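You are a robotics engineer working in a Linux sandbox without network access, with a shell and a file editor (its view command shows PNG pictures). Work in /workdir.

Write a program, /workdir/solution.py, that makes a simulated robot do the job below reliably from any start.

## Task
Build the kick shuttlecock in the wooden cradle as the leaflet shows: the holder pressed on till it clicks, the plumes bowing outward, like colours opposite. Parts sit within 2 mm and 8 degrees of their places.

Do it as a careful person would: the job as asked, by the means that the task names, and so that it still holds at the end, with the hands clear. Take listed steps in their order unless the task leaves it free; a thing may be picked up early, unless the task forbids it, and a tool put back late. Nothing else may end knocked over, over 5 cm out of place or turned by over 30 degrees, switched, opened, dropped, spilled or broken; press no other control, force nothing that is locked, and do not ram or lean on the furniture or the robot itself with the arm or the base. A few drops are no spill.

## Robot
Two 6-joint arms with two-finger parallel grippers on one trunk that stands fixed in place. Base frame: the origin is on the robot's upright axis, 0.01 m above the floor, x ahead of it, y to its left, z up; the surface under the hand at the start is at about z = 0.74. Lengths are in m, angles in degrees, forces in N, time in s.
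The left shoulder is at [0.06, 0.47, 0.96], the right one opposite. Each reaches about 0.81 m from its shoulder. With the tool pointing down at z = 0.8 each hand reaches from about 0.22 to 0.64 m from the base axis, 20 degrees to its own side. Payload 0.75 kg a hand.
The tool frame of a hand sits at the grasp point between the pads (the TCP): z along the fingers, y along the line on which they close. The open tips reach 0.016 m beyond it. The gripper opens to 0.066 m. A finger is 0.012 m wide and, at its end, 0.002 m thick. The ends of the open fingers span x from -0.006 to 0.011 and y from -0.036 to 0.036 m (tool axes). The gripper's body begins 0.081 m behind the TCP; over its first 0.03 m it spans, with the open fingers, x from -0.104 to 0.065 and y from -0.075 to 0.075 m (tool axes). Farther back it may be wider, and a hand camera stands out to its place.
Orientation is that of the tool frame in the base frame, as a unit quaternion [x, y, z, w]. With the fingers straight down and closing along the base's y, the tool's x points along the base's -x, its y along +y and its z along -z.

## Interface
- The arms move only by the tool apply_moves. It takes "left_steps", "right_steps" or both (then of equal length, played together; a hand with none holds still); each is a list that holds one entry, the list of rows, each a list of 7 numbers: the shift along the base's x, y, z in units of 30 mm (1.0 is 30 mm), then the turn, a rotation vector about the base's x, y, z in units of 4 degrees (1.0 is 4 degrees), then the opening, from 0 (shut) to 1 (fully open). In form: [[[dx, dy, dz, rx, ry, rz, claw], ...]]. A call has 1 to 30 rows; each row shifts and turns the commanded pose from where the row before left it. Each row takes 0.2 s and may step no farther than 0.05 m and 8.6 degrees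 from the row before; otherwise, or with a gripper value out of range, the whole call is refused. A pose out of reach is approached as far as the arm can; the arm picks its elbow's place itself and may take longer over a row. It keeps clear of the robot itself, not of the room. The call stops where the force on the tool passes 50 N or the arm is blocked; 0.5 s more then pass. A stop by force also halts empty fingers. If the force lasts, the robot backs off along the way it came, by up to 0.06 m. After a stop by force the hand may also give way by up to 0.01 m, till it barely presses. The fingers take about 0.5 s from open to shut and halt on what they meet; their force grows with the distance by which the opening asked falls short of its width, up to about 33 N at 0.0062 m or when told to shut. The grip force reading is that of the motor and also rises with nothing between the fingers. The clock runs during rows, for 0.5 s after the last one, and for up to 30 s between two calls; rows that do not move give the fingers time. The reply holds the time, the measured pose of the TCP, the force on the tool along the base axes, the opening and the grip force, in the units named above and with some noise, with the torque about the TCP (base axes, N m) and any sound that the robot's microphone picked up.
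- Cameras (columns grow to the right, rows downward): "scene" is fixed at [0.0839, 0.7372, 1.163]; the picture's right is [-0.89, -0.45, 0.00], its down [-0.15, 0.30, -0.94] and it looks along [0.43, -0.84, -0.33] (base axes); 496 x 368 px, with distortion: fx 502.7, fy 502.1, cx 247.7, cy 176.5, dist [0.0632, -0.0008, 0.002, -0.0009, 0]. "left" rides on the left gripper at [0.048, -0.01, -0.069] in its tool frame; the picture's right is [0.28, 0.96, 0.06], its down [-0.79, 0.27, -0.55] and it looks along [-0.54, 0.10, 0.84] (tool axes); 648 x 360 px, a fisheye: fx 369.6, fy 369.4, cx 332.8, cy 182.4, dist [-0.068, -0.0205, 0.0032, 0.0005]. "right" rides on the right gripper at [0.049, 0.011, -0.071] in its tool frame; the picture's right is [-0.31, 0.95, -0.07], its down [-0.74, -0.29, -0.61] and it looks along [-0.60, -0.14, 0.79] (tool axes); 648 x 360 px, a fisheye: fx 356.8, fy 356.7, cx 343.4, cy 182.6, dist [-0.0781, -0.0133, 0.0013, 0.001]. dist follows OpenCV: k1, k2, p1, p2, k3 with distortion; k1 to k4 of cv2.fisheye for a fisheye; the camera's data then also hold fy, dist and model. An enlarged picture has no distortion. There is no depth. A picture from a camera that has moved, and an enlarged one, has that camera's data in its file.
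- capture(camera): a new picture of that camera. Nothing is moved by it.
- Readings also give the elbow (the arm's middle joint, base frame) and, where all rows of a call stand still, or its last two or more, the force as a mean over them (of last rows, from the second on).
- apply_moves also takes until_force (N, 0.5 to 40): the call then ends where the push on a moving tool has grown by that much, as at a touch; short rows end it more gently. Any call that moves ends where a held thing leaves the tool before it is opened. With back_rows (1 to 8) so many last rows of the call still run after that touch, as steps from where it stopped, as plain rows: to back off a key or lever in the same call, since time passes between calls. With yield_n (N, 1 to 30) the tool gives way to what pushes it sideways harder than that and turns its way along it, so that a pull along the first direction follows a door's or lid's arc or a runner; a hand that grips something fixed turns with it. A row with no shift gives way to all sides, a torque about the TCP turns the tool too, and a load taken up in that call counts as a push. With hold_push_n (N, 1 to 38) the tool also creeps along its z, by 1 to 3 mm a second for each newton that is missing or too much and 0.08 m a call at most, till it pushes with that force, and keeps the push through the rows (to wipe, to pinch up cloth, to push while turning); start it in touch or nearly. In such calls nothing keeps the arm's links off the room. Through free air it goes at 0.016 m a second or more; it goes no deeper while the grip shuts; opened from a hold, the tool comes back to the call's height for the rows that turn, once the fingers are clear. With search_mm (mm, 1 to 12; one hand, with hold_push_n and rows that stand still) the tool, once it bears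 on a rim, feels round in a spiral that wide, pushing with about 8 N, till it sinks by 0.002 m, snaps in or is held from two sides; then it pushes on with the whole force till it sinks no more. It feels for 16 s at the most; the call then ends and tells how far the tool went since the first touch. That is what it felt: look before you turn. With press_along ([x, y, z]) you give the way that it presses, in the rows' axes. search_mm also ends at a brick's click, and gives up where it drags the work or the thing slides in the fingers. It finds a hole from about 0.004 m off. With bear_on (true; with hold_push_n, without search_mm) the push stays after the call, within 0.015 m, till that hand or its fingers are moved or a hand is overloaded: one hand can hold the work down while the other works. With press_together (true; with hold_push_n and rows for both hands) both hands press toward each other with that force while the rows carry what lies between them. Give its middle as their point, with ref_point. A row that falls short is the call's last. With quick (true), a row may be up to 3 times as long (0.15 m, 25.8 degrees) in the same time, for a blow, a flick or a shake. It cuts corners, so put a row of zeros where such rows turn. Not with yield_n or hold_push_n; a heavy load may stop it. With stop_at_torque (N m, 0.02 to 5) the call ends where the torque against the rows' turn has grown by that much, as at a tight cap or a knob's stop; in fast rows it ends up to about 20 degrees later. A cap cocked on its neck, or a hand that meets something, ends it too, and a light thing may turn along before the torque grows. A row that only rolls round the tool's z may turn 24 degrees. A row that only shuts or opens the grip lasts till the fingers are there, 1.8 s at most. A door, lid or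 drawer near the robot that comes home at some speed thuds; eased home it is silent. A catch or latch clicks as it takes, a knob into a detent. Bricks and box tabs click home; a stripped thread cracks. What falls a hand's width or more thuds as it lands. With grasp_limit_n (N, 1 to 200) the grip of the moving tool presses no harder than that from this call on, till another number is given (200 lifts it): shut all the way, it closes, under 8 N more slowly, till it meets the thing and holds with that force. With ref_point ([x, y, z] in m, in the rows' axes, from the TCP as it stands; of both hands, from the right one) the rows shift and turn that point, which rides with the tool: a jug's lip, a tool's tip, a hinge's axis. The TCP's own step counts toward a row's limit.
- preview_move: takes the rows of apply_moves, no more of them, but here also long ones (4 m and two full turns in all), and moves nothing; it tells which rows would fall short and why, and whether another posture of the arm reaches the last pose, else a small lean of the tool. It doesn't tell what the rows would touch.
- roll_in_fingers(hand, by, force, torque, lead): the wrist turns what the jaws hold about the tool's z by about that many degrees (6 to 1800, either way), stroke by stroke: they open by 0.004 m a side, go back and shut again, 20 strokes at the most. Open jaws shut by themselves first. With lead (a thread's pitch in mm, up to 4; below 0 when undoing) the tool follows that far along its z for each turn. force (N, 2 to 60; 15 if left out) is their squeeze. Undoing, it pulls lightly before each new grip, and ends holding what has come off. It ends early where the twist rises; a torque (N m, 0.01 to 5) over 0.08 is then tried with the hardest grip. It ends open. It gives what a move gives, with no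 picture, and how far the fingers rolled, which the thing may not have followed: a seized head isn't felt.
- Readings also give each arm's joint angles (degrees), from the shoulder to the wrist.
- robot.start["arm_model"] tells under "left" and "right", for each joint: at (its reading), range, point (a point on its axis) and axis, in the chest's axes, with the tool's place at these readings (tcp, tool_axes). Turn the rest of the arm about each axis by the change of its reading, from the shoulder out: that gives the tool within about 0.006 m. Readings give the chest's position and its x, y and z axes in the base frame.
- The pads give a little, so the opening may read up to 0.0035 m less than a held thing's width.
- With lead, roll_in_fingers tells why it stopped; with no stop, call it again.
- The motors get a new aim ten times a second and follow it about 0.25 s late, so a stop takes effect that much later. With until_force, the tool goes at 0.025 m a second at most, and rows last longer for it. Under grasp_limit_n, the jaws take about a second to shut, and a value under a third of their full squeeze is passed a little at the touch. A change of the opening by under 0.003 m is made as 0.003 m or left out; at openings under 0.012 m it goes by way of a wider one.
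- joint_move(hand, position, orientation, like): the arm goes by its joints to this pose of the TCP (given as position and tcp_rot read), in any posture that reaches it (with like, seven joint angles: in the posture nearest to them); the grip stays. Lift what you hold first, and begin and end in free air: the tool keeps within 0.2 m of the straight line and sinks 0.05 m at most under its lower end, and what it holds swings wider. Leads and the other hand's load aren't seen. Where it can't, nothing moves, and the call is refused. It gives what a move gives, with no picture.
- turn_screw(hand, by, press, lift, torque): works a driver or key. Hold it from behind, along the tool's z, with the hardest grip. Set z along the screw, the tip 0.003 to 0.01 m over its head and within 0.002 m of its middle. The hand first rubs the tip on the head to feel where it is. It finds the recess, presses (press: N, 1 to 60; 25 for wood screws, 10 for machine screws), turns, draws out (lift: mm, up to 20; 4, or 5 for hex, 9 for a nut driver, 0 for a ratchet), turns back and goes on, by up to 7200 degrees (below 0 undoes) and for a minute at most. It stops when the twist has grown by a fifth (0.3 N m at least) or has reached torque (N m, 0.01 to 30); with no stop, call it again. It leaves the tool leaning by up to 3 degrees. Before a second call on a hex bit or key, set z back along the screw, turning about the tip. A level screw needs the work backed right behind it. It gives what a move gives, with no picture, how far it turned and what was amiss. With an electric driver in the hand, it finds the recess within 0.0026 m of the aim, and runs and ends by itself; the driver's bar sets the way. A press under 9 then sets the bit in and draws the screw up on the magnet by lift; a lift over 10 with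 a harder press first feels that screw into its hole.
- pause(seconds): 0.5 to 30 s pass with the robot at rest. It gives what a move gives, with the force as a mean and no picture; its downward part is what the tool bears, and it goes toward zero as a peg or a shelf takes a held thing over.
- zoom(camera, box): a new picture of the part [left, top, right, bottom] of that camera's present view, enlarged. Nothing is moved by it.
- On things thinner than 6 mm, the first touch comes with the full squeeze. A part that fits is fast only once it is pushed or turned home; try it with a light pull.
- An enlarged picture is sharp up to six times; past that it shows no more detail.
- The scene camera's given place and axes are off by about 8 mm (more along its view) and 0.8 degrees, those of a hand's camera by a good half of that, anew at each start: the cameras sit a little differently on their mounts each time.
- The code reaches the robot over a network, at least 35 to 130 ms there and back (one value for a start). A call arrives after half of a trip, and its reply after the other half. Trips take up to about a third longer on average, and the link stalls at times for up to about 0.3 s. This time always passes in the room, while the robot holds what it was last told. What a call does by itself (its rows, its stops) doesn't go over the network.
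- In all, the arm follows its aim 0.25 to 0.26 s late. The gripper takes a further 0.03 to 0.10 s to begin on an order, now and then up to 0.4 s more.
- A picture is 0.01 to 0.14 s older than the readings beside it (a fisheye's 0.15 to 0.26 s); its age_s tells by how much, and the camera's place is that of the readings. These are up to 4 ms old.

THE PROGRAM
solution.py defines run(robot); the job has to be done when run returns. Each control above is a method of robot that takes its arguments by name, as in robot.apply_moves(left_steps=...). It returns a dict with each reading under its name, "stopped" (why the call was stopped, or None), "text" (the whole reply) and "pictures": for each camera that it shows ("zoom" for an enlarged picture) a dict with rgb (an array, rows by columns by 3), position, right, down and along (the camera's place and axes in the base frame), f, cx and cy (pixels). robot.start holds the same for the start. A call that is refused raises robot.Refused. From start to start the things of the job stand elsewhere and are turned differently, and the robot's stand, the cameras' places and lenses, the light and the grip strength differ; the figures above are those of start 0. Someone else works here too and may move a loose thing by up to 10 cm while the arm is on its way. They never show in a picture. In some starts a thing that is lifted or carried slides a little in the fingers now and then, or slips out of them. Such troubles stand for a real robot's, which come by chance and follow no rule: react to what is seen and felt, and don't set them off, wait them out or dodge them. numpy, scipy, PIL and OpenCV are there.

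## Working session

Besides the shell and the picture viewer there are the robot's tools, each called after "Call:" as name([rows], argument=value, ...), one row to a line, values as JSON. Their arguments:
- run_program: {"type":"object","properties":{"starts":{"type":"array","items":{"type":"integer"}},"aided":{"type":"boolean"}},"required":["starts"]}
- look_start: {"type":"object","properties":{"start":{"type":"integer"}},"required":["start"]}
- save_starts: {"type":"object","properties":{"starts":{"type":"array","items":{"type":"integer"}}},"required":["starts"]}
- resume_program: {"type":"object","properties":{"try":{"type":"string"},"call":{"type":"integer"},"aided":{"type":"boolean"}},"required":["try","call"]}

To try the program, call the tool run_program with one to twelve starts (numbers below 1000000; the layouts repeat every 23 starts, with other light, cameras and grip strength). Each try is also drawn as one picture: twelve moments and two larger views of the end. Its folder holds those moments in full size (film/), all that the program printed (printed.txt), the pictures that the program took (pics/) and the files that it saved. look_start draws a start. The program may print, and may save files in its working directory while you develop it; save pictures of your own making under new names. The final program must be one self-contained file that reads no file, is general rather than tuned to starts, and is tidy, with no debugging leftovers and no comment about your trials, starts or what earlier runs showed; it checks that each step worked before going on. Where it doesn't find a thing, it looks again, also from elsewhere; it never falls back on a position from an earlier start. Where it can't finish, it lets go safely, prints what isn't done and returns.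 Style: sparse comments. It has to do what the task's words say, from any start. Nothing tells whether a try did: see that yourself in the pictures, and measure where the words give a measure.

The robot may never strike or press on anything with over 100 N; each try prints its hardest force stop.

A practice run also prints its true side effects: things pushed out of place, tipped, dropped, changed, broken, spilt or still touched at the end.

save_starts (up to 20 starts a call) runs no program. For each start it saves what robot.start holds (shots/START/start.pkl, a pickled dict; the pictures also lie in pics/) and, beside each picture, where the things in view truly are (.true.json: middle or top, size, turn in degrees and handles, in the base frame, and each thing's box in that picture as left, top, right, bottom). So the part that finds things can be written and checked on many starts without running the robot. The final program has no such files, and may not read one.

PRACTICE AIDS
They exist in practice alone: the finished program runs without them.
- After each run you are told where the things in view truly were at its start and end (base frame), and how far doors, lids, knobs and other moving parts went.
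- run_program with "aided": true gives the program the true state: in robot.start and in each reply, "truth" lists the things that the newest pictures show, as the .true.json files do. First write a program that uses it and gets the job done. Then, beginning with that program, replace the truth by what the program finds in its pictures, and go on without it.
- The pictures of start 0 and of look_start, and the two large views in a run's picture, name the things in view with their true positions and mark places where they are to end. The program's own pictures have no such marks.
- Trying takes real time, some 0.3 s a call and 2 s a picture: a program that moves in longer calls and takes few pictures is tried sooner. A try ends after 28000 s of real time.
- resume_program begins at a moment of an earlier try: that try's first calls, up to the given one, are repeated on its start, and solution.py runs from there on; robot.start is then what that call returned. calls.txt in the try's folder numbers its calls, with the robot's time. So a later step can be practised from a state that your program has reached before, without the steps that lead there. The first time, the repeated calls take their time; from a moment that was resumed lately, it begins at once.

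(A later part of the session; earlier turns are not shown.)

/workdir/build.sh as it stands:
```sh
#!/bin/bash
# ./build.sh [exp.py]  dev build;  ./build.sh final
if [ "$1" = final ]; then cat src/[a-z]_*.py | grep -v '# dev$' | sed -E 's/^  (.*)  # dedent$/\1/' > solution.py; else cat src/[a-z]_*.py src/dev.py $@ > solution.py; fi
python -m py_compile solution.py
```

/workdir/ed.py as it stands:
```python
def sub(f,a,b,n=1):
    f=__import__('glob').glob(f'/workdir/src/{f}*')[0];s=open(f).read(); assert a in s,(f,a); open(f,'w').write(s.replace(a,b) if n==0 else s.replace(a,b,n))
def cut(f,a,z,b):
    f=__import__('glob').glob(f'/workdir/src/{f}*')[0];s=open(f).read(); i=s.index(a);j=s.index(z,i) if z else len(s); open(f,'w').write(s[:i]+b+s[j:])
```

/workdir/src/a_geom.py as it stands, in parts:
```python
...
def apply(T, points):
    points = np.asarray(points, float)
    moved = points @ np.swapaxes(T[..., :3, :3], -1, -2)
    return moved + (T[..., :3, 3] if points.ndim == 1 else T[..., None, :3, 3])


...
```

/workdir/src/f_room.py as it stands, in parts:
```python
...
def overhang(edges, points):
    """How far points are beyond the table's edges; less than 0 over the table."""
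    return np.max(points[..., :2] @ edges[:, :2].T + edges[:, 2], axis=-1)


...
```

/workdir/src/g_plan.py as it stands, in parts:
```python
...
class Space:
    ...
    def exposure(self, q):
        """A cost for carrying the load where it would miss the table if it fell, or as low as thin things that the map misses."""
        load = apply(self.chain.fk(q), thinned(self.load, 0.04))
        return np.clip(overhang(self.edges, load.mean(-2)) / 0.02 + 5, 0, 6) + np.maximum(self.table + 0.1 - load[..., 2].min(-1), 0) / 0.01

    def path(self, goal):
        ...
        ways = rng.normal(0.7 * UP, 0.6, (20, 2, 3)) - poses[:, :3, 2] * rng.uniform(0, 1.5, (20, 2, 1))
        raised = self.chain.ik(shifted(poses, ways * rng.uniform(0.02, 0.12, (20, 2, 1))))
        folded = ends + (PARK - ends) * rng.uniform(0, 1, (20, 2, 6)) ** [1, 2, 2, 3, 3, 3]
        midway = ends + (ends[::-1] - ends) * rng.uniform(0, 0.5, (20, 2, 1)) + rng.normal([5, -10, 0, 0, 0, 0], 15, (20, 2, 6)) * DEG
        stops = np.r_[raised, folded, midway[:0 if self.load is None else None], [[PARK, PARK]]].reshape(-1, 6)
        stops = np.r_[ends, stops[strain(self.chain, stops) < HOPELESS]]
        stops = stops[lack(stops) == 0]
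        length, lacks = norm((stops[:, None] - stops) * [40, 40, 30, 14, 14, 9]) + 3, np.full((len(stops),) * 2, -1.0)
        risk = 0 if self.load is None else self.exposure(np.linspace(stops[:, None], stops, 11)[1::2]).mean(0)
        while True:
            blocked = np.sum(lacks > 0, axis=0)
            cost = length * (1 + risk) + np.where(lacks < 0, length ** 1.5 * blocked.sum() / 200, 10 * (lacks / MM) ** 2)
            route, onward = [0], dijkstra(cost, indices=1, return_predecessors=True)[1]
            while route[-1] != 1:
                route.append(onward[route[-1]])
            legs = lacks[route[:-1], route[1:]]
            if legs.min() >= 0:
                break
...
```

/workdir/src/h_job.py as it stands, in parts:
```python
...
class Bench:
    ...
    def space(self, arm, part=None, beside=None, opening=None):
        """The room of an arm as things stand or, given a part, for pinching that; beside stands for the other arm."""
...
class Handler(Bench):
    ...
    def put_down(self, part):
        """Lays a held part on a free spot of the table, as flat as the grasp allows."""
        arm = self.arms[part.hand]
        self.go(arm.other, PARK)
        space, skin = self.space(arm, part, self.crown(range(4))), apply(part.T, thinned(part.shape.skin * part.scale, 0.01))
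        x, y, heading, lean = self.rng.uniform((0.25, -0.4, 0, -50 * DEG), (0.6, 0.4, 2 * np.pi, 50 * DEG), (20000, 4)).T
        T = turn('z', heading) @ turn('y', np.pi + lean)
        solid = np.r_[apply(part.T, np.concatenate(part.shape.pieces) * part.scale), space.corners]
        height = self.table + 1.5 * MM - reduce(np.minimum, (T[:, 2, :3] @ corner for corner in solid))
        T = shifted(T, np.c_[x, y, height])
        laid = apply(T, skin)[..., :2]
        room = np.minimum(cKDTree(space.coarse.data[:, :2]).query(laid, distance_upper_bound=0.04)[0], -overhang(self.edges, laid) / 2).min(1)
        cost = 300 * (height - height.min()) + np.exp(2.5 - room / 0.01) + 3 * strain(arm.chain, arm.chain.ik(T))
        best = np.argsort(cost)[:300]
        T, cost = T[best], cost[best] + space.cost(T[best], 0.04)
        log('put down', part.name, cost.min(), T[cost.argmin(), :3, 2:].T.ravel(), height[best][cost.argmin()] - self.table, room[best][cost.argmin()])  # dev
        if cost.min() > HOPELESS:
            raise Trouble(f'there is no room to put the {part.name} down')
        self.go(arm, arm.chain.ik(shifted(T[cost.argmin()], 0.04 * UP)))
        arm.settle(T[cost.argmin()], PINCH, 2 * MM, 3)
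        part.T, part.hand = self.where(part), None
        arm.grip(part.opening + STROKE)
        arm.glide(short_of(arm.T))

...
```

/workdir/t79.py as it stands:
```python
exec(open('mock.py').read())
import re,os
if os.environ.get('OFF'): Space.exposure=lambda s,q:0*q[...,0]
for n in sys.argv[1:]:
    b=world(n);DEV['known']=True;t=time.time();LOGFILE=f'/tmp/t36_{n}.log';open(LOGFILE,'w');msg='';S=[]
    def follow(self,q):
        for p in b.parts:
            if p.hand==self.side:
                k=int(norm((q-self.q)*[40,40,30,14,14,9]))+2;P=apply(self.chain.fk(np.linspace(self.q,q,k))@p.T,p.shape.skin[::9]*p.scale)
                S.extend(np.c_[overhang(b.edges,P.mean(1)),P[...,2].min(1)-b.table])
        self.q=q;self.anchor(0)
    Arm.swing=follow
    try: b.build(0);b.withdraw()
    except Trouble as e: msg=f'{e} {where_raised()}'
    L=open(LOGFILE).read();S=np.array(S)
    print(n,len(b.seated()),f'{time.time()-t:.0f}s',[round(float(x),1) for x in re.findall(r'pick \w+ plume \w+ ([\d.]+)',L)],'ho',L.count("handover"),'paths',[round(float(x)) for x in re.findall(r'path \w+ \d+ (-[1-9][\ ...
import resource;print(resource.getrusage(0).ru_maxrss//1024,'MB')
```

```bash
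cd /workdir && cat src/a_geom.py src/b_arm.py
```

```text
from collections import Counter
from functools import cached_property, lru_cache, reduce

import cv2
import numpy as np
from scipy import ndimage, sparse
from scipy.sparse.csgraph import dijkstra
from scipy.sparse.linalg import spsolve
from scipy.spatial import ConvexHull, cKDTree
from scipy.spatial.distance import cdist
from scipy.spatial.transform import Rotation

SIDES = ('left', 'right')
UP = np.array([0.0, 0.0, 1.0])
DEG = np.pi / 180
MM = 0.001


class Trouble(Exception):
    """A step that did not work."""


# ---------------------------------------------------------------- geometry

def norm(v):
    return np.linalg.norm(v, axis=-1)


def unit(v):
    v = np.asarray(v, float)
    return v / np.maximum(norm(v), 1e-12)[..., None]


def dot(a, b):
    return np.sum(a * b, axis=-1)


def rot(v):
    v = np.array(v, float)
    return Rotation.from_rotvec(v.reshape(-1, 3)).as_matrix().reshape(v.shape + (3,))


def rotvec(R):
    return Rotation.from_matrix(np.array(R).reshape(-1, 3, 3)).as_rotvec().reshape(R.shape[:-1])


def pose(R=np.eye(3), p=(0, 0, 0)):
    R, p = np.asarray(R, float), np.asarray(p, float)
    T = np.zeros(np.broadcast_shapes(R.shape[:-2], p.shape[:-1]) + (4, 4))
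    T[..., :3, :3], T[..., :3, 3], T[..., 3, 3] = R, p, 1
    return T


def turn(axis, angle):
    return pose(rot(np.multiply.outer(angle, np.eye(3)['xyz'.index(axis)])))


def inv(T):
    return np.linalg.inv(T)


def apply(T, points):
    points = np.asarray(points, float)
    moved = points @ np.swapaxes(T[..., :3, :3], -1, -2)
    return moved + (T[..., :3, 3] if points.ndim == 1 else T[..., None, :3, 3])


def shifted(T, by):
    return pose(T[..., :3, :3], T[..., :3, 3] + by)


def nudged(T, step):
    """T shifted by step[:3] and turned about its own origin by step[3:]."""
    return pose(rot(step[..., 3:]) @ T[..., :3, :3], T[..., :3, 3] + step[..., :3])


def between(A, B):
    """The step for which nudged(A, step) is B."""
    R = B[..., :3, :3] @ np.swapaxes(A[..., :3, :3], -1, -2)
    return np.concatenate([B[..., :3, 3] - A[..., :3, 3], rotvec(R)], axis=-1)


def grid(*axes):
    return [a.ravel() for a in np.meshgrid(*axes, indexing='ij')]


def thinned(points, cell):
    """The highest of the points in each cell."""
    points = points[np.argsort(-points[:, 2])]
    return points[np.unique(np.floor(points / cell) @ [1e8, 1e4, 1], return_index=True)[1]]


def angle_about(axis, a, b):
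    return np.arctan2(dot(np.cross(a, b), axis), dot(a, b) - dot(a, axis) * dot(b, axis))


def wrap(angle, period=2 * np.pi):
    return (angle + period / 2) % period - period / 2


class Chain:
    """Kinematics of one arm: a waist, two pitch joints and a spherical wrist."""
    USED = [0, 1, 3, 4, 5, 6]

    def __init__(self, start, side, zero_error=np.zeros(6), base_error=np.zeros(6)):
        model = start['arm_model'][side]
        chest = pose(np.transpose(start['chest axes']), start['chest position'])
        base = pose(p=model['point'][0])
        chest = chest @ nudged(base, base_error) @ inv(base)
        self.q0 = np.radians(model['at'])[self.USED] - zero_error
        self.range = np.radians(model['range'])[self.USED]
        self.points = apply(chest, np.array(model['point'])[self.USED])
        self.axes = unit(np.array(model['axis'])[self.USED] @ chest[:3, :3].T)
        tool = chest @ pose(np.transpose(model['tool_axes']), model['tcp'])
        self.tool = pose(rot(rotvec(tool[:3, :3])), tool[:3, 3])
        self.shoulder = self.points[1]

    def frames(self, q):
        R = rot((q - self.q0)[..., None] * self.axes)
        steps = pose(R, self.points - (R @ self.points[:, :, None])[..., 0])
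        out = [steps[..., 0, :, :]]
        for i in range(1, 6):
            out.append(out[-1] @ steps[..., i, :, :])
        return out

    def fk(self, q):
        return self.frames(q)[-1] @ self.tool

    def links(self, q):
        """Shoulder, elbow and wrist."""
        frames = self.frames(q)
        return np.stack([apply(frames[i], self.points[i]) for i in (1, 2, 4)], axis=-2)

    def jacobian(self, q):
        frames = self.frames(q)
        tcp = apply(frames[-1], self.tool[:3, 3])
        axes = np.array([F[:3, :3] @ a for F, a in zip(frames, self.axes)])
        points = np.array([apply(F, p) for F, p in zip(frames, self.points)])
        return np.vstack([np.cross(axes, tcp - points).T, axes.T])

    def ik(self, T, flip=1):
        """Closed form, elbow up; flip is the sign of the wrist's bend. NaN when out of reach."""
        a, P = self.axes, self.points
        move = T @ inv(self.tool)
        reach = apply(move, P[4]) - P[1]
        upper, fore, span = norm(P[2] - P[1]), norm(P[4] - P[2]), norm(reach)
        d = np.zeros(reach.shape[:-1] + (6,))
        bend = (span ** 2 - upper ** 2 - fore ** 2) / (2 * upper * fore)
        d[..., 0] = angle_about(a[0], P[4] - P[1], reach)
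        d[..., 2] = np.arccos(np.clip(bend, -1, 1)) - angle_about(a[2], P[2] - P[1], P[4] - P[2])

        def joint(i):
            return rot(d[..., i, None] * a[i])

        def back(R, v):
            return np.einsum('...ji,...j->...i', R, v)

        d[..., 1] = angle_about(a[1], P[2] - P[1] + joint(2) @ (P[4] - P[2]), back(joint(0), reach))
        rest = np.swapaxes(joint(0) @ joint(1) @ joint(2), -1, -2) @ move[..., :3, :3]
        forward = a[3] * np.sign(a[3] @ (P[4] - P[2]))
        along = rest @ self.tool[:3, 2]
        d[..., 4] = flip * np.arccos(np.clip(along @ forward, -1, 1)) - angle_about(a[4], forward, self.tool[:3, 2])
        d[..., 3] = angle_about(a[3], joint(4) @ self.tool[:3, 2], along)
        d[..., 5] = angle_about(a[5], self.tool[:3, 0], back(joint(3) @ joint(4), rest @ self.tool[:3, 0]))
        return np.where((np.abs(bend) < 1)[..., None], wrap(self.q0 + d), np.nan)

    def refine(self, T, q):
        for _ in range(4):
            J = self.jacobian(q)
            q = q + np.linalg.solve(J.T @ J + 1e-5 * np.eye(6), J.T @ between(self.fk(q), T))
        return q


# ---------------------------------------------------------------- arms and their cameras

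OPEN = 0.066
MOVE_NOISE = np.repeat([0.33 * MM, 0.15 * DEG], 3)
STIFFNESS = np.array([200, 235, 290, 43, 56, 10])
# Bend of each joint for each metre that the upper arm and forearm reach out, and for a level hand.
SAG = np.array([(0, 0, 0), (2.5, 2.1, 0.31), (0, 1.45, 0.1), (0, 0, 0.55), (0, 0, 0.42), (0, 0, 0)]) * DEG


class View:
    """An undistorted picture; T is the camera's pose (x right, y down, z along the view)."""

    def __init__(self, picture, arm, q):
        self.rgb, self.f = picture['rgb'], picture['f']
        self.centre = np.array([picture['cx'], picture['cy']])
        self.size = np.array(self.rgb.shape[1::-1])
        self.shift = np.zeros(3)
        self.number = new_picture()  # dev
        self.side = arm.side
        self.joints = {arm.side: q, arm.other.side: arm.other.q}
        self.gaps = {a.side: a.gap for a in (arm, arm.other)}
        self.locate(arm)

    def locate(self, arm):
        self.tools = {a.side: a.chain.fk(self.joints[a.side]) for a in (arm, arm.other)}
        self.T, self.white = self.tools[arm.side] @ arm.mount, arm.white

    @property
    @lru_cache(8)
    def image(self):
        return cv2.GaussianBlur(self.rgb / np.float32(self.white), (0, 0), 0.6)

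    @cached_property
    def clear(self):
        """1 where the picture shows the room, 0 where a hand is in the way."""
        uv = np.transpose(grid(*(np.arange(3.5, n, 8) for n in self.size)))
        hidden = self.behind_hands(self.T[:3, 3] + self.ray(uv)).reshape(len(np.arange(3.5, self.size[0], 8)), -1).T
        return cv2.resize(cv2.erode(np.uint8(~hidden), None), tuple(self.size))

    def project(self, points):
        local = (np.asarray(points) - self.T[:3, 3] - self.shift) @ self.T[:3, :3]
        return self.f * local[..., :2] / np.maximum(local[..., 2:], 1e-4) + self.centre

    def ray(self, uv):
        xy = (np.asarray(uv) - self.centre) / self.f
        return unit(np.concatenate([xy, np.ones_like(xy[..., :1])], axis=-1)) @ self.T[:3, :3].T

    def behind_hands(self, points):
        hidden = np.zeros(len(points), bool)
        for side, T in self.tools.items():
            crossed = hand_shape(self.gaps[side]).crossed(apply(inv(T), points), apply(inv(T), self.T[:3, 3]), 0.6 * MM)
            hidden |= crossed[:, :FINGER_PIECES if side == self.side else None].any(1)
        return hidden


class Arm:
    """One arm: its calibration, its last readings and the pose it was last told."""

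    def __init__(self, robot, side):
        self.robot, self.side, self.other = robot, side, None
        self.nominal = Chain(robot.start, side)
        self.lens = robot.start['pictures'][side]
        self.given_mount = inv(self.nominal.tool) @ self.picture_pose(self.lens)
        self.correct(np.zeros(18))
        self.white = np.full(3, 210.0)
        self.opening, self.clicked, self.failures = OPEN, False, []
        self.read(robot.start)
        self.anchor(0)

    def correct(self, error):
        """Sets the errors of the joints' zeros, of the arm's base and of the camera's mount."""
        self.error = error
        self.chain = Chain(self.robot.start, self.side, error[:6], error[6:12])
        self.mount = nudged(self.given_mount, error[12:])

    @staticmethod
    def picture_pose(picture):
        axes = np.transpose([picture['right'], picture['down'], picture['along']])
        return pose(rot(rotvec(axes)), picture['position'])

    def read(self, reply):
        T = pose(Rotation.from_quat(reply[self.side + '_tcp_rot']).as_matrix(), reply[self.side + '_position'])
        q = np.radians(reply[self.side + '_joint angles'])[Chain.USED]
        weight = np.repeat([20.0, 1.0], 3)
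        J = self.nominal.jacobian(q) * weight[:, None]
        self.q = q + np.linalg.solve(J.T @ J + np.eye(6), J.T @ (weight * between(self.nominal.fk(q), T)))
        self.gap = reply[self.side + '_finger_gap']
        self.wrench = np.r_[reply[self.side + '_contact_force'], reply[self.side + '_torque']]
        self.clicked |= 'snap' in str(reply.get('heard'))

    @property
    def T(self):
        return self.chain.fk(self.q)

    def sag(self, q):
        """How far the arm's own weight bends each joint."""
        shoulder, elbow, wrist = self.nominal.links(q)
        levers = SAG @ [elbow - shoulder, wrist - elbow, self.nominal.fk(q)[:3, 2]]
        return dot(np.cross(UP, levers), self.nominal.jacobian(q)[3:].T)

    def slack(self, q):
        """Half of each joint's dead band, which grows with its load."""
        out = norm((self.nominal.links(q)[2] - self.nominal.shoulder)[:2])
        return np.array([0.28, 0.25 + 1.7 * out ** 2, 0.42, 0.12, 0.09, 0.26]) * DEG

    @property
    def aim(self):
        return self.nominal.refine(self.command, self.q)

    @property
    def lead(self):
        """How far each joint's aim is ahead of it."""
        return self.aim + self.sag(self.q) - self.q

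    def anchor(self, lead):
        """Works out the commanded pose, which the robot does not tell."""
        self.command = self.nominal.fk(self.q - self.sag(self.q) + lead)
        self.forget_bands()

    def jitter(self, shifts, turns):
        """The joints' covariance after so many shifts and turns of the commanded pose."""
        noise = inv(self.nominal.jacobian(self.q)) * MOVE_NOISE
        return noise * np.repeat([shifts, turns], 3) @ noise.T

    def forget_bands(self):
        slack, middle = self.slack(self.q), self.jitter(9, 2) + np.eye(6) * (0.1 * DEG) ** 2
        self.band = np.outer([-1, 1], slack)
        self.doubt = np.tile(middle, (2, 2)) + np.kron(2 * np.eye(2) - 1, np.diag(slack / 4) ** 2)

    def play(self, poses, free=True, **options):
        """Sends the commanded pose through these poses, one row each; a free move tells about the dead bands."""
        before, aim, command = self.q, self.aim, self.command
        for first in range(0, len(poses), 30):
            rows, told = [], self.command
            for T in poses[first:first + 30]:
                step = between(told, T)
                step = np.r_[step[:3].round(4), (step[3:] / DEG).round(1) * DEG]
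                told = nudged(told, step)
                rows.append(np.r_[step[:3] / 0.03, step[3:] / (4 * DEG), self.opening / OPEN].tolist())
            reply = self.robot.apply_moves(**{self.side + '_steps': [rows]}, **options)
            self.read(reply)
            self.command = told
            note(reply, self)  # dev
            if reply['stopped'] or 'out of reach' in reply['text'] or np.abs(self.lead).max() > 12 * DEG:
                self.anchor(-self.wrench @ self.nominal.jacobian(self.q) / STIFFNESS * [0.5, 1, 1, 0, 0, 0])
                raise Trouble(f'the {self.side} arm was stopped: {reply["stopped"] or "out of reach"}')
        record(self, before, aim, len(poses))  # dev
        if free:
            self.learn_bands(self.q - before, self.aim - aim, norm(between(command, self.command)[3:]) > 0.05 * DEG)

    def learn_bands(self, moved, told, turned):
        """Kalman step: a joint that has just moved rests at the edge of its dead band."""
        if np.abs(moved).max() > 10 * DEG:
            self.forget_bands()
        self.doubt = self.doubt + np.tile(self.jitter(0.4, 2 * turned), (2, 2)) + np.eye(12) * (0.03 * DEG) ** 2
        lead, way = self.lead, np.sign(moved) * (np.abs(moved) > 0.09 * DEG) * (moved * told > 0)
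        side, joint = np.nonzero([(way < 0) | (way == 0) & (lead < self.band[0]), (way > 0) | (way == 0) & (lead > self.band[1])])
        k = 6 * side + joint
        overshoot = np.minimum(0.08 * DEG + 0.03 * abs(moved), 0.5 * DEG)
        gain = self.doubt[:, k] @ inv(self.doubt[np.ix_(k, k)] + (self.jitter(1, 0) + np.diag(overshoot ** 2))[np.ix_(joint, joint)])
        band = self.band + (gain @ (lead[joint] - self.band[side, joint])).reshape(2, 6)
        self.doubt = self.doubt - gain @ self.doubt[k]
        bias = 0.15 * band.mean(0)
        self.command, self.band = self.nominal.fk(self.aim - bias), band - bias

    def swing(self, goal):
        """Goes straight to these joint positions."""
        aim = goal - self.sag(goal) + np.clip((goal - self.q) / DEG, -1, 1) * self.slack(goal)
        fine = self.nominal.fk(np.linspace(self.aim, aim, 200))
        steps = between(fine[:-1], fine[1:])
        length = np.r_[0, np.cumsum(np.maximum(norm(steps[:, :3]) / 0.028, norm(steps[:, 3:]) / (4.5 * DEG)))]
        marks = np.linspace(0, length[-1], int(length[-1]) + 2)[1:-1]
        self.play(list(fine[np.searchsorted(length, marks)]) + [fine[-1]] * 3)

    def glide(self, goal):
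        """A straight move in which each joint is told to lead by its dead band."""
        step = between(self.T, goal)
        count = int(max(norm(step[:3]) / (4 * MM), norm(step[3:]) / (2 * DEG))) + 1
        path = [self.q]
        for T in nudged(self.T, np.outer(np.r_[1:count + 1, count] / count, step)):
            path.append(self.chain.refine(T, path[-1]))
        if np.abs(np.diff(path, axis=0)).max() > 20 * DEG:
            raise Trouble(f'a straight way is out of the {self.side} arm\'s reach')
        need = path[-1] - self.q
        lead = np.select([need < -0.1 * DEG, need > 0.1 * DEG], self.band, self.lead)
        self.play([self.nominal.fk(q - self.sag(q) + lead) for q in path])
        log('  glide off', self.side, step[:3] / MM, between(goal, self.T)[:3] / MM) if norm(between(goal, self.T)[:3]) > 7 * MM else 0  # dev

    def creep(self, point, miss, within):
        """A small move of a point of the tool: the pure shift with the least expected error."""
        rng = np.random.default_rng(0)
        J = self.chain.jacobian(self.q)
        effect = J[:3] - skew(self.T[:3, :3] @ point) @ J[3:]
        told = inv(self.nominal.jacobian(self.aim))[:, :3]
        luck = rng.multivariate_normal(np.zeros(12), self.doubt, 16, check_valid='ignore').reshape(-1, 2, 6)
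        luck += rng.normal(0, MOVE_NOISE[:3], (16, 1, 3)) @ told.T
        room = self.band - self.lead + np.r_[luck, -luck]
        best = np.zeros((1, 3))
        for spread in np.geomspace(norm(miss) + 4 * MM, 0.15 * MM, 5):
            shifts = np.r_[best, np.resize(best, (600, 3)) + rng.normal(0, spread, (600, 3))].round(4)
            shifts = shifts[norm(shifts) > 0.6 * MM]
            change = (shifts @ told.T)[:, None]
            errors = ((change - np.clip(change, room[:, 0], room[:, 1])) @ effect.T - miss) / within
            cost = np.sum(errors.var(1) + 4 * errors.mean(1) ** 2, axis=1)
            best = shifts[np.argsort(cost)[:20]]
        self.play([shifted(self.command, best[0])] * 2)

    def settle(self, goal, point, within, tries):
        """Brings a point of the tool to where the goal pose has it; within is the tolerance on each axis."""
        for _ in range(tries):
            miss = apply(goal, point) - apply(self.T, point)
            if norm(miss) > 9 * MM or norm(between(self.T, goal)[3:]) > 2.5 * DEG:
                self.glide(goal)
            elif norm(miss / within) > 1:
                self.creep(point, miss, within)
            else:
                break
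            if norm(self.wrench[:3]) > 18:
                break

    def grip(self, opening, force=200):
        if abs(opening - self.opening) > MM or not opening:
            self.opening = opening
            self.play([self.command] * 3, grasp_limit_n=force)

    def press(self, point, force, shift):
        """Pushes down at a point of the tool by winding up the soft joints; shift is how the work should give way."""
        J = self.chain.jacobian(self.q)
        bend = (J[:3] - skew(self.T[:3, :3] @ point) @ J[3:]).T @ (-force * UP) / STIFFNESS + inv(J)[:, :3] @ (shift * [1, 1, 0.6])
        lead, rows = self.lead, int(force / 4) + 2
        poses = list(self.nominal.fk(np.linspace(self.aim, self.aim + bend, 2 * rows)))
        self.play(poses + poses[-1:] * 2, free=False)
        log('  pressed', force, self.wrench[:3], self.T[:3, 3] / MM, shift / MM)  # dev
        poses = list(self.nominal.fk(np.linspace(self.aim, self.q - self.sag(self.q) + lead, rows)))
        self.play(poses + poses[-1:], free=False)

    def zoom(self, direction, half_angle):
        """Enlarged picture round a direction given in the camera's axes."""
        lens = self.lens
        theta = np.arccos(unit(direction)[2])
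        radius = theta * (1 + np.polyval(np.r_[lens['dist'][::-1], 0], theta ** 2))
        middle = unit(direction[:2]) * radius * lens['f'] + [lens['cx'], lens['cy']]
        size = lens['rgb'].shape[1::-1]
        half = max(half_angle * lens['f'], 30)
        middle = np.clip(middle, 0, size)
        box = np.r_[np.clip(middle - half, 0, size), np.clip(middle + half, 0, size)]
        picture = self.robot.zoom(camera=self.side, box=[int(round(x)) for x in box])['pictures']['zoom']
        return View(picture, self, self.nominal.refine(self.picture_pose(picture) @ inv(self.given_mount), self.q))

    def look(self, point, radius):
        local = apply(inv(self.T @ self.mount), point)
        return self.zoom(local, np.arctan(radius / norm(local)))


# ---------------------------------------------------------------- self-calibration

def skew(v):
    return np.cross(np.eye(3), v[..., None, :])


def nearest_point(origins, rays):
    across = np.eye(3) - rays[:, :, None] * rays[:, None, :]
    return np.linalg.solve(across.sum(0) + 1e-9 * np.eye(3), np.einsum('nij,nj->i', across, origins))


def feature_tracks(views):
    """Lists of (view number, pixel) that show one and the same point of the room."""
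    sift, matcher = cv2.SIFT_create(1500, contrastThreshold=0.02), cv2.BFMatcher()
    greys = [cv2.cvtColor(v.rgb, cv2.COLOR_RGB2GRAY) for v in views]
    features = []
    for view, grey in zip(views, greys):
        brightest = np.percentile([g for v, g in zip(views, greys) if v.side == view.side], 80, axis=0)
        room = cv2.erode(np.uint8(brightest > 0.55 * np.median(brightest)), np.ones((15, 15)))
        keys, codes = sift.detectAndCompute(grey, room)
        keep = [i for i, k in enumerate(keys) if k.size < 12]
        codes = codes[keep]
        features.append((np.array([keys[i].pt for i in keep]) - 0.25, np.sqrt(codes / codes.sum(1, keepdims=True))))
    parent = {}

    def root(node):
        while parent.setdefault(node, node) != node:
            node = parent[node]
        return node

    for i, (uv_i, codes_i) in enumerate(features):
        for j, (uv_j, codes_j) in enumerate(features[:i]):
            pairs = np.array([(a.queryIdx, a.trainIdx) for a, b in matcher.knnMatch(codes_i, codes_j, k=2)
                              if a.distance < 0.75 * b.distance])
            if len(pairs) < 16:
                continue
            a = (uv_i[pairs[:, 0]] - views[i].centre) / views[i].f
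            b = (uv_j[pairs[:, 1]] - views[j].centre) / views[j].f
            _, good = cv2.findEssentialMat(a, b, np.eye(3), cv2.RANSAC, 0.999, 1 / views[i].f)
            if good is not None and good.sum() >= 14:
                for m, n in pairs[good.ravel() > 0]:
                    parent[root((i, m))] = root((j, n))
    tracks = {}
    for node in list(parent):
        tracks.setdefault(root(node), []).append((node[0], features[node[0]][0][node[1]]))
    return [t for t in tracks.values() if len({i for i, _ in t}) == len(t) >= 3]


def camera_poses(arms, views):
    """Where the arms' models put the views, and how that changes with the arms' errors."""
    model, slope = np.zeros((len(views), 4, 4)), np.zeros((len(views), 6, 2, 18))
    for k, arm in enumerate(arms):
        own = [i for i, v in enumerate(views) if v.side == arm.side]
        q, error = np.array([views[i].joints[arm.side] for i in own]), arm.error
        model[own] = arm.chain.fk(q) @ arm.mount
        for j, step in enumerate(1e-6 * np.eye(18)):
            arm.correct(error + step)
            slope[own, :, k, j] = between(model[own], arm.chain.fk(q) @ arm.mount) / 1e-6
        arm.correct(error)
    return model, slope.reshape(-1, 36)


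def calibrate(arms, views):
    """Bundle adjustment for the arms' errors; gives the points of the room that it used."""
    points, seen = [], []
    for track in feature_tracks(views):
        origins = np.array([views[i].T[:3, 3] for i, _ in track])
        rays = np.array([views[i].ray(uv) for i, uv in track])
        point = nearest_point(origins, rays)
        if dot(unit(point - origins), rays).min() > np.cos(0.12) and 0.1 < norm(point - origins).min() < 1.2:
            seen += [(i, len(points), *((uv - views[i].centre) / views[i].f)) for i, uv in track]
            points.append(point)
    if len(points) < 60:
        raise Trouble('too few features in the pictures to calibrate the arms')
    points, seen = np.array(points), np.array(seen)
    cam, pt, xy = seen[:, 0].astype(int), seen[:, 1].astype(int), seen[:, 2:]
    gain = np.array([v.f for v in views])[cam] / 0.3
    poses, n = np.array([v.T for v in views]), len(views)
    tie = np.tile(np.repeat([1 / (0.35 * MM), 1 / (0.045 * DEG)], 3), n)
    prior = np.tile(1 / np.repeat([0.8 * DEG, 2.5 * DEG, 3 * MM, 0.25 * DEG, 4 * MM, 0.4 * DEG], 3), 2)
    for step in range(30):
        R, offset = poses[cam, :3, :3], points[pt] - poses[cam, :3, 3]
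        local = np.einsum('nji,nj->ni', R, offset)
        miss = (local[:, :2] / local[:, 2:] - xy) * gain[:, None]
        weight = 1 / np.hypot(1, norm(miss) / max(1.5, 60 * 0.75 ** step))
        P = np.concatenate([np.tile(np.eye(2), (len(cam), 1, 1)), -(local[:, :2] / local[:, 2:])[..., None]], axis=2)
        P = P @ np.swapaxes(R, 1, 2) * (gain * weight / local[:, 2])[:, None, None]
        columns = np.c_[36 + 6 * cam[:, None] + np.arange(6), 36 + 6 * n + 3 * pt[:, None] + np.arange(3)]
        J = sparse.csr_matrix((np.concatenate([-P, P @ skew(offset), P], axis=2).ravel(),
                               (np.repeat(np.arange(2 * len(cam)), 9), np.repeat(columns, 2, axis=0).ravel())))
        model, slope = camera_poses(arms, views)
        K = np.diag(np.r_[prior, tie])
        K[36:, :36] = -tie[:, None] * slope
        off = np.r_[prior * np.ravel([arm.error for arm in arms]), tie * between(model, poses).ravel()]
        H = J.T @ J + sparse.block_diag([K.T @ K, sparse.identity(points.size) * 10])
        change = -spsolve(H.tocsc(), J.T @ (miss * weight[:, None]).ravel() + np.r_[K.T @ off, np.zeros(points.size)])
        for arm, part in zip(arms, change[:36].reshape(2, 18)):
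            arm.correct(arm.error + part)
        poses = nudged(poses, change[36:36 + 6 * n].reshape(n, 6))
        points = points + change[36 + 6 * n:].reshape(-1, 3)
    for arm in arms:
        own = [v for v in views if v.side == arm.side]
        pixels = np.concatenate([cv2.blur(v.rgb, (4, 4))[::4, ::4].reshape(-1, 3) for v in own]).astype(float)
        paleness = pixels[:, :2].mean(1) + pixels.min(1)
        arm.white = np.median(pixels[paleness >= np.percentile(paleness, 96)], axis=0)
        for view in own:
            view.locate(arm)
        log(arm.side, arm.error / np.repeat([DEG, DEG, MM, DEG, MM, DEG], 3), arm.white)  # dev
    log('calib', len(points), np.median(norm(miss)), off[36:].reshape(-1, 6).std(0))  # dev
    for view, T in zip(views, poses):
        view.T = T
    if np.median(norm(miss)) > 2:
        for arm in arms:
            arm.correct(np.zeros(18))
        raise Trouble('the calibration of the arms does not fit the pictures')
    return points[np.bincount(pt, norm(miss) < 2) >= 3]
```

```bash
cd /workdir && cat > /tmp/e.py <<'EOF'
from ed import *
cut('h_', "        laid = apply(T, skin)[..., :2]\n", "        cost = 300 * (height", """        ground = cKDTree(space.coarse.data[:, :2])
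        room = reduce(np.minimum, (np.minimum(ground.query(laid, distance_upper_bound=0.04)[0], -overhang(self.edges, laid) / 2)
                                   for laid in (apply(T, point)[:, :2] for point in skin)))
""")
EOF
cat ed.py; PYTHONPATH=. python /tmp/e.py && grep -n "ground" -B3 -A5 src/h_job.py && ./build.sh && OMP_NUM_THREADS=1 timeout 500 python t79.py 10
```

```text
def sub(f,a,b,n=1):
    f=__import__('glob').glob(f'/workdir/src/{f}*')[0];s=open(f).read(); assert a in s,(f,a); open(f,'w').write(s.replace(a,b) if n==0 else s.replace(a,b,n))
def cut(f,a,z,b):
    f=__import__('glob').glob(f'/workdir/src/{f}*')[0];s=open(f).read(); i=s.index(a);j=s.index(z,i) if z else len(s); open(f,'w').write(s[:i]+b+s[j:])
368-        solid = np.r_[apply(part.T, np.concatenate(part.shape.pieces) * part.scale), space.corners]
369-        height = self.table + 1.5 * MM - reduce(np.minimum, (T[:, 2, :3] @ corner for corner in solid))
370-        T = shifted(T, np.c_[x, y, height])
371:        ground = cKDTree(space.coarse.data[:, :2])
372:        room = reduce(np.minimum, (np.minimum(ground.query(laid, distance_upper_bound=0.04)[0], -overhang(self.edges, laid) / 2)
373-                                   for laid in (apply(T, point)[:, :2] for point in skin)))
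374-        cost = 300 * (height - height.min()) + np.exp(2.5 - room / 0.01) + 3 * strain(arm.chain, arm.chain.ik(T))
375-        best = np.argsort(cost)[:300]
376-        T, cost = T[best], cost[best] + space.cost(T[best], 0.04)
377-        log('put down', part.name, cost.min(), T[cost.argmin(), :3, 2:].T.ravel(), height[best][cost.argmin()] - self.table, room[best][cost.argmin()])  # dev
10 9 93s [2.4, 0.8, 4.7, 3.2, 5.4] ho 3 paths [-1, -1, -1] len 622 off 0 near 1 low 45  put down green plume 1.522 [ 0.07  0.45 -0.89  0.28  0.11  0.78] 0.02 0.03
252 MB
```

```bash
cd /workdir && cat > /tmp/e.py <<'EOF'
from ed import *
sub('g_', "        risk = 0 if self.load is None else self.exposure(np.linspace(stops[:, None], stops, 11)[1::2]).mean(0)\n",
"        risk = 0 if self.load is None else np.mean([self.exposure(q) for q in np.linspace(stops[:, None], stops, 11)[1::2]], axis=0)\n")
EOF
PYTHONPATH=. python /tmp/e.py && ./build.sh && (OMP_NUM_THREADS=1 timeout 500 python t79.py 10 & OMP_NUM_THREADS=1 timeout 500 python t79.py 13; wait); cat src/dev.py
```

```text
10 9 92s [2.4, 0.8, 4.7, 3.2, 5.4] ho 3 paths [-1, -1, -1] len 622 off 0 near 1 low 45  put down green plume 1.522 [ 0.07  0.45 -0.89  0.28  0.11  0.78] 0.02 0.03
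158 MB
13 9 101s [2.7, 0.5, 2.8, 2.0, 4.1] ho 2 paths [-3] len 609 off 0 near 0 low 48  put down green plume 0.361 [ 0.21  0.61 -0.77  0.4   0.37  0.77] 0.02 0.06
155 MB


import pickle, time, io
np.set_printoptions(suppress=True, linewidth=220, precision=2)
_T0 = time.time()
LOGFILE = 'log.txt'
def log(*a):
    if LOGFILE is None:
        print(*a); return
    with open(LOGFILE, 'a') as f:
        print(f'[{time.time()-_T0:.0f}]', *[round(float(x), 3) if isinstance(x, float) else x for x in a], file=f)
def pack(v):
    d = {k: x for k, x in v.__dict__.items() if not k.startswith('_') and k not in ('image', 'clear')}
    d['rgb'] = cv2.imencode('.png', v.rgb)[1]
    return d
def unpack(d):
    v = View.__new__(View); v.__dict__.update(d); v.rgb = cv2.imdecode(d['rgb'], 1); v.shift = np.zeros(3)
    return v

def overlay(view, outlines, crop=None, size=480):
    os_ = [o for o in outlines if o.view is view]
    P = [(view.project(w), t / o.weight.clip(1e-9)) for o in os_ for w, m, t in [o.pull(0.2 * MM)]]
    lo, span = np.zeros(2), float(view.size.max())
    if crop and P:
        a = np.concatenate([p for p, _ in P]); span = np.ptp(a, axis=0).max() * crop + 8; lo = (a.min(0) + a.max(0)) / 2 - span / 2
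    k = size / span
    im = cv2.warpAffine(view.rgb, np.array([[k, 0, -lo[0] * k], [0, k, -lo[1] * k]]), (size, size), flags=cv2.INTER_CUBIC)
    im = np.uint8(255 * (im / 255) ** 0.8)
    for p, t in P:
        for q, w in zip((p - lo) * k, t):
            cv2.circle(im, tuple(int(x) for x in (q * 16).clip(-1e6, 1e6)), 14, (0, 255, 255) if w > .5 else (255, 0, 0), -1, cv2.LINE_AA, 4)
    return im

def restore(b, W):
    for a in b.arms.values(): a.correct(W['err'][a.side]); a.white = W['white'][a.side]
    for p, T in zip(b.parts, W['T']): p.T, p.scale = T, W['scale']
    b.decoys = [Body(b.washer.shape, T, W['scale']) for T in W['decoys']]
    b.table, b.room, b.marks, b.edges = W['table'], W['room'], W['marks'], W.get('edges')
    b.cradle.T = b.cradle.T @ turn('z', -np.round(np.arctan2(b.cradle.T[1, 0], b.cradle.T[0, 0]) / (np.pi / 2)) * np.pi / 2)

MD = np.repeat([MM, DEG], 3)
def note(reply, arm):
    if reply['stopped'] or reply.get('heard'): log('  NOTE', reply['time'], reply['stopped'], reply.get('heard'))

LIMIT = 4200
DEV = dict(cache=False)
def where_raised():
    import traceback, sys
    return '>'.join(f.name for f in traceback.extract_tb(sys.exc_info()[2])[1:])
class Counting:
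    def __init__(self, robot): self._r, self.n = robot, 0; self.start = robot.start; self.Refused = robot.Refused
    def __getattr__(self, k):
        def call(**kw):
            t = time.time(); r = getattr(self._r, k)(**kw); self.n += 1; self.last = r
            with open('times.txt', 'a') as f: print(self.n, k, round(t - _T0, 1), round(time.time() - t, 1), r.get('time'), round(time.process_time(), 1), file=f)
            if time.time() - _T0 > LIMIT: raise KeyError('dev time limit')
            return r
        return call

def checkpoint(job, label):
    robot = job.arms['left'].robot
    if not isinstance(robot, Counting): return
    idx = {id(p): i for i, p in enumerate(job.parts)}
    S = dict(n=robot.n, start=robot.start, table=job.table, edges=job.edges, room=job.room, marks=job.marks, decoys=[(d.T, d.scale) for d in job.decoys],
             parts=[dict(T=p.T, scale=p.scale, hand=p.hand, seat=p.seat, aims=p.aims) for p in job.parts],
             arms={s: {k: getattr(a, k) for k in ('error', 'white', 'clicked', 'opening', 'command', 'band', 'doubt', 'q', 'gap', 'wrench')} for s, a in job.arms.items()})
    pickle.dump(S, open(f'ck{robot.n}.pkl', 'wb')); log('CHECKPOINT', robot.n, label)

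def load_checkpoint(path, robot):
    S = pickle.load(open(path, 'rb')); robot.start, robot.n = S['start'], S['n']; job = Job(robot)
    job.table, job.room, job.marks, job.edges = S['table'], S['room'], S['marks'], S.get('edges')
    if job.edges is None and S['parts'][0]['T'] is not None:
        C = S['parts'][0]['T']; job.edges = np.array([(*-C[:2, k], C[:2, k] @ C[:2, 3] - 0.22) for k in (0, 1)])
    job.decoys = [Body(job.washer.shape, *d) for d in S['decoys']]
    for p, d in zip(job.parts, S['parts']): p.__dict__.update(d)
    for s, d in S['arms'].items(): job.arms[s].__dict__.update(d); job.arms[s].correct(d['error'])
    return job

def keep_views(job, views):
    keep_views.n = getattr(keep_views, 'n', 0) + 1
    pickle.dump([pack(v) for v in views], open(f'views{keep_views.n}.pkl', 'wb')); checkpoint(job, f'survey {keep_views.n} of {len(views)} views')

def dev_job(robot):
    import os
    cache = DEV['cache']
    robot = Counting(robot)
    n = int(os.getcwd().split('start')[-1].split('_')[0])
    if robot.start['time'] > 0: snap.job = load_checkpoint(open('/workdir/resume.txt').read().strip(), robot)
    else: snap.job = cached(robot, Job) if cache and os.path.exists(f'/workdir/sv/w{n}.pkl') else Job(robot)
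    DEV['known'] = snap.job.marks is not None and not any(p.hand for p in snap.job.parts)
    return snap.job

def new_picture():
    new_picture.n = getattr(new_picture, 'n', -1) + 1
    if hasattr(snap, 'job'): snap.before = [p.T for p in snap.job.parts]
    return new_picture.n

def record(arm, before, aim, rows):
    import sys
    with open('moves.pkl', 'ab') as f:
        pickle.dump(dict(side=arm.side, q0=before, q=arm.q, aim0=aim, aim=arm.aim, band=arm.band, doubt=np.diag(arm.doubt), sag=arm.sag(arm.q), rows=rows,
                         wrench=arm.wrench, kind=sys._getframe(2).f_code.co_name, n=arm.robot.n), f)

def snap(label, views, doubts=None, wobble=0):
    if doubts:
        keep = {p: (p.T, p.match, p.seen) for p in doubts}
        fit({p: FIXED for p in doubts}, views, 3 * MM, snap.job.known(), wobble)
        for p in doubts: p.T, p.match, p.seen = keep[p]
    snap.n = getattr(snap, 'n', 0) + 1
    if LOGFILE == 'log.txt':
        pickle.dump(dict(views=[{k: x for k, x in v.__dict__.items() if k not in ('image', 'clear', 'rgb')} for v in views], before=snap.before,
                         parts=[dict(T=p.T, hand=p.hand, seat=p.seat) for p in snap.job.parts]), open(f's{snap.n:03d}.pkl', 'wb'))
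    im = np.hstack([overlay(v, fit.outlines, 1.25, 400) for v in views[-3:]])
    cv2.putText(im, f'{snap.n} {label}', (4, 392), 0, .5, (255, 255, 0))
    cv2.imwrite(f's{snap.n:03d}.jpg', im[..., ::-1]); return f'#{snap.n}'

def cached(robot, cls):
    import os
    n = int(os.getcwd().split('start')[-1]); b = cls(robot); restore(b, pickle.load(open(f'/workdir/sv/w{n}.pkl', 'rb')))
    return b
```

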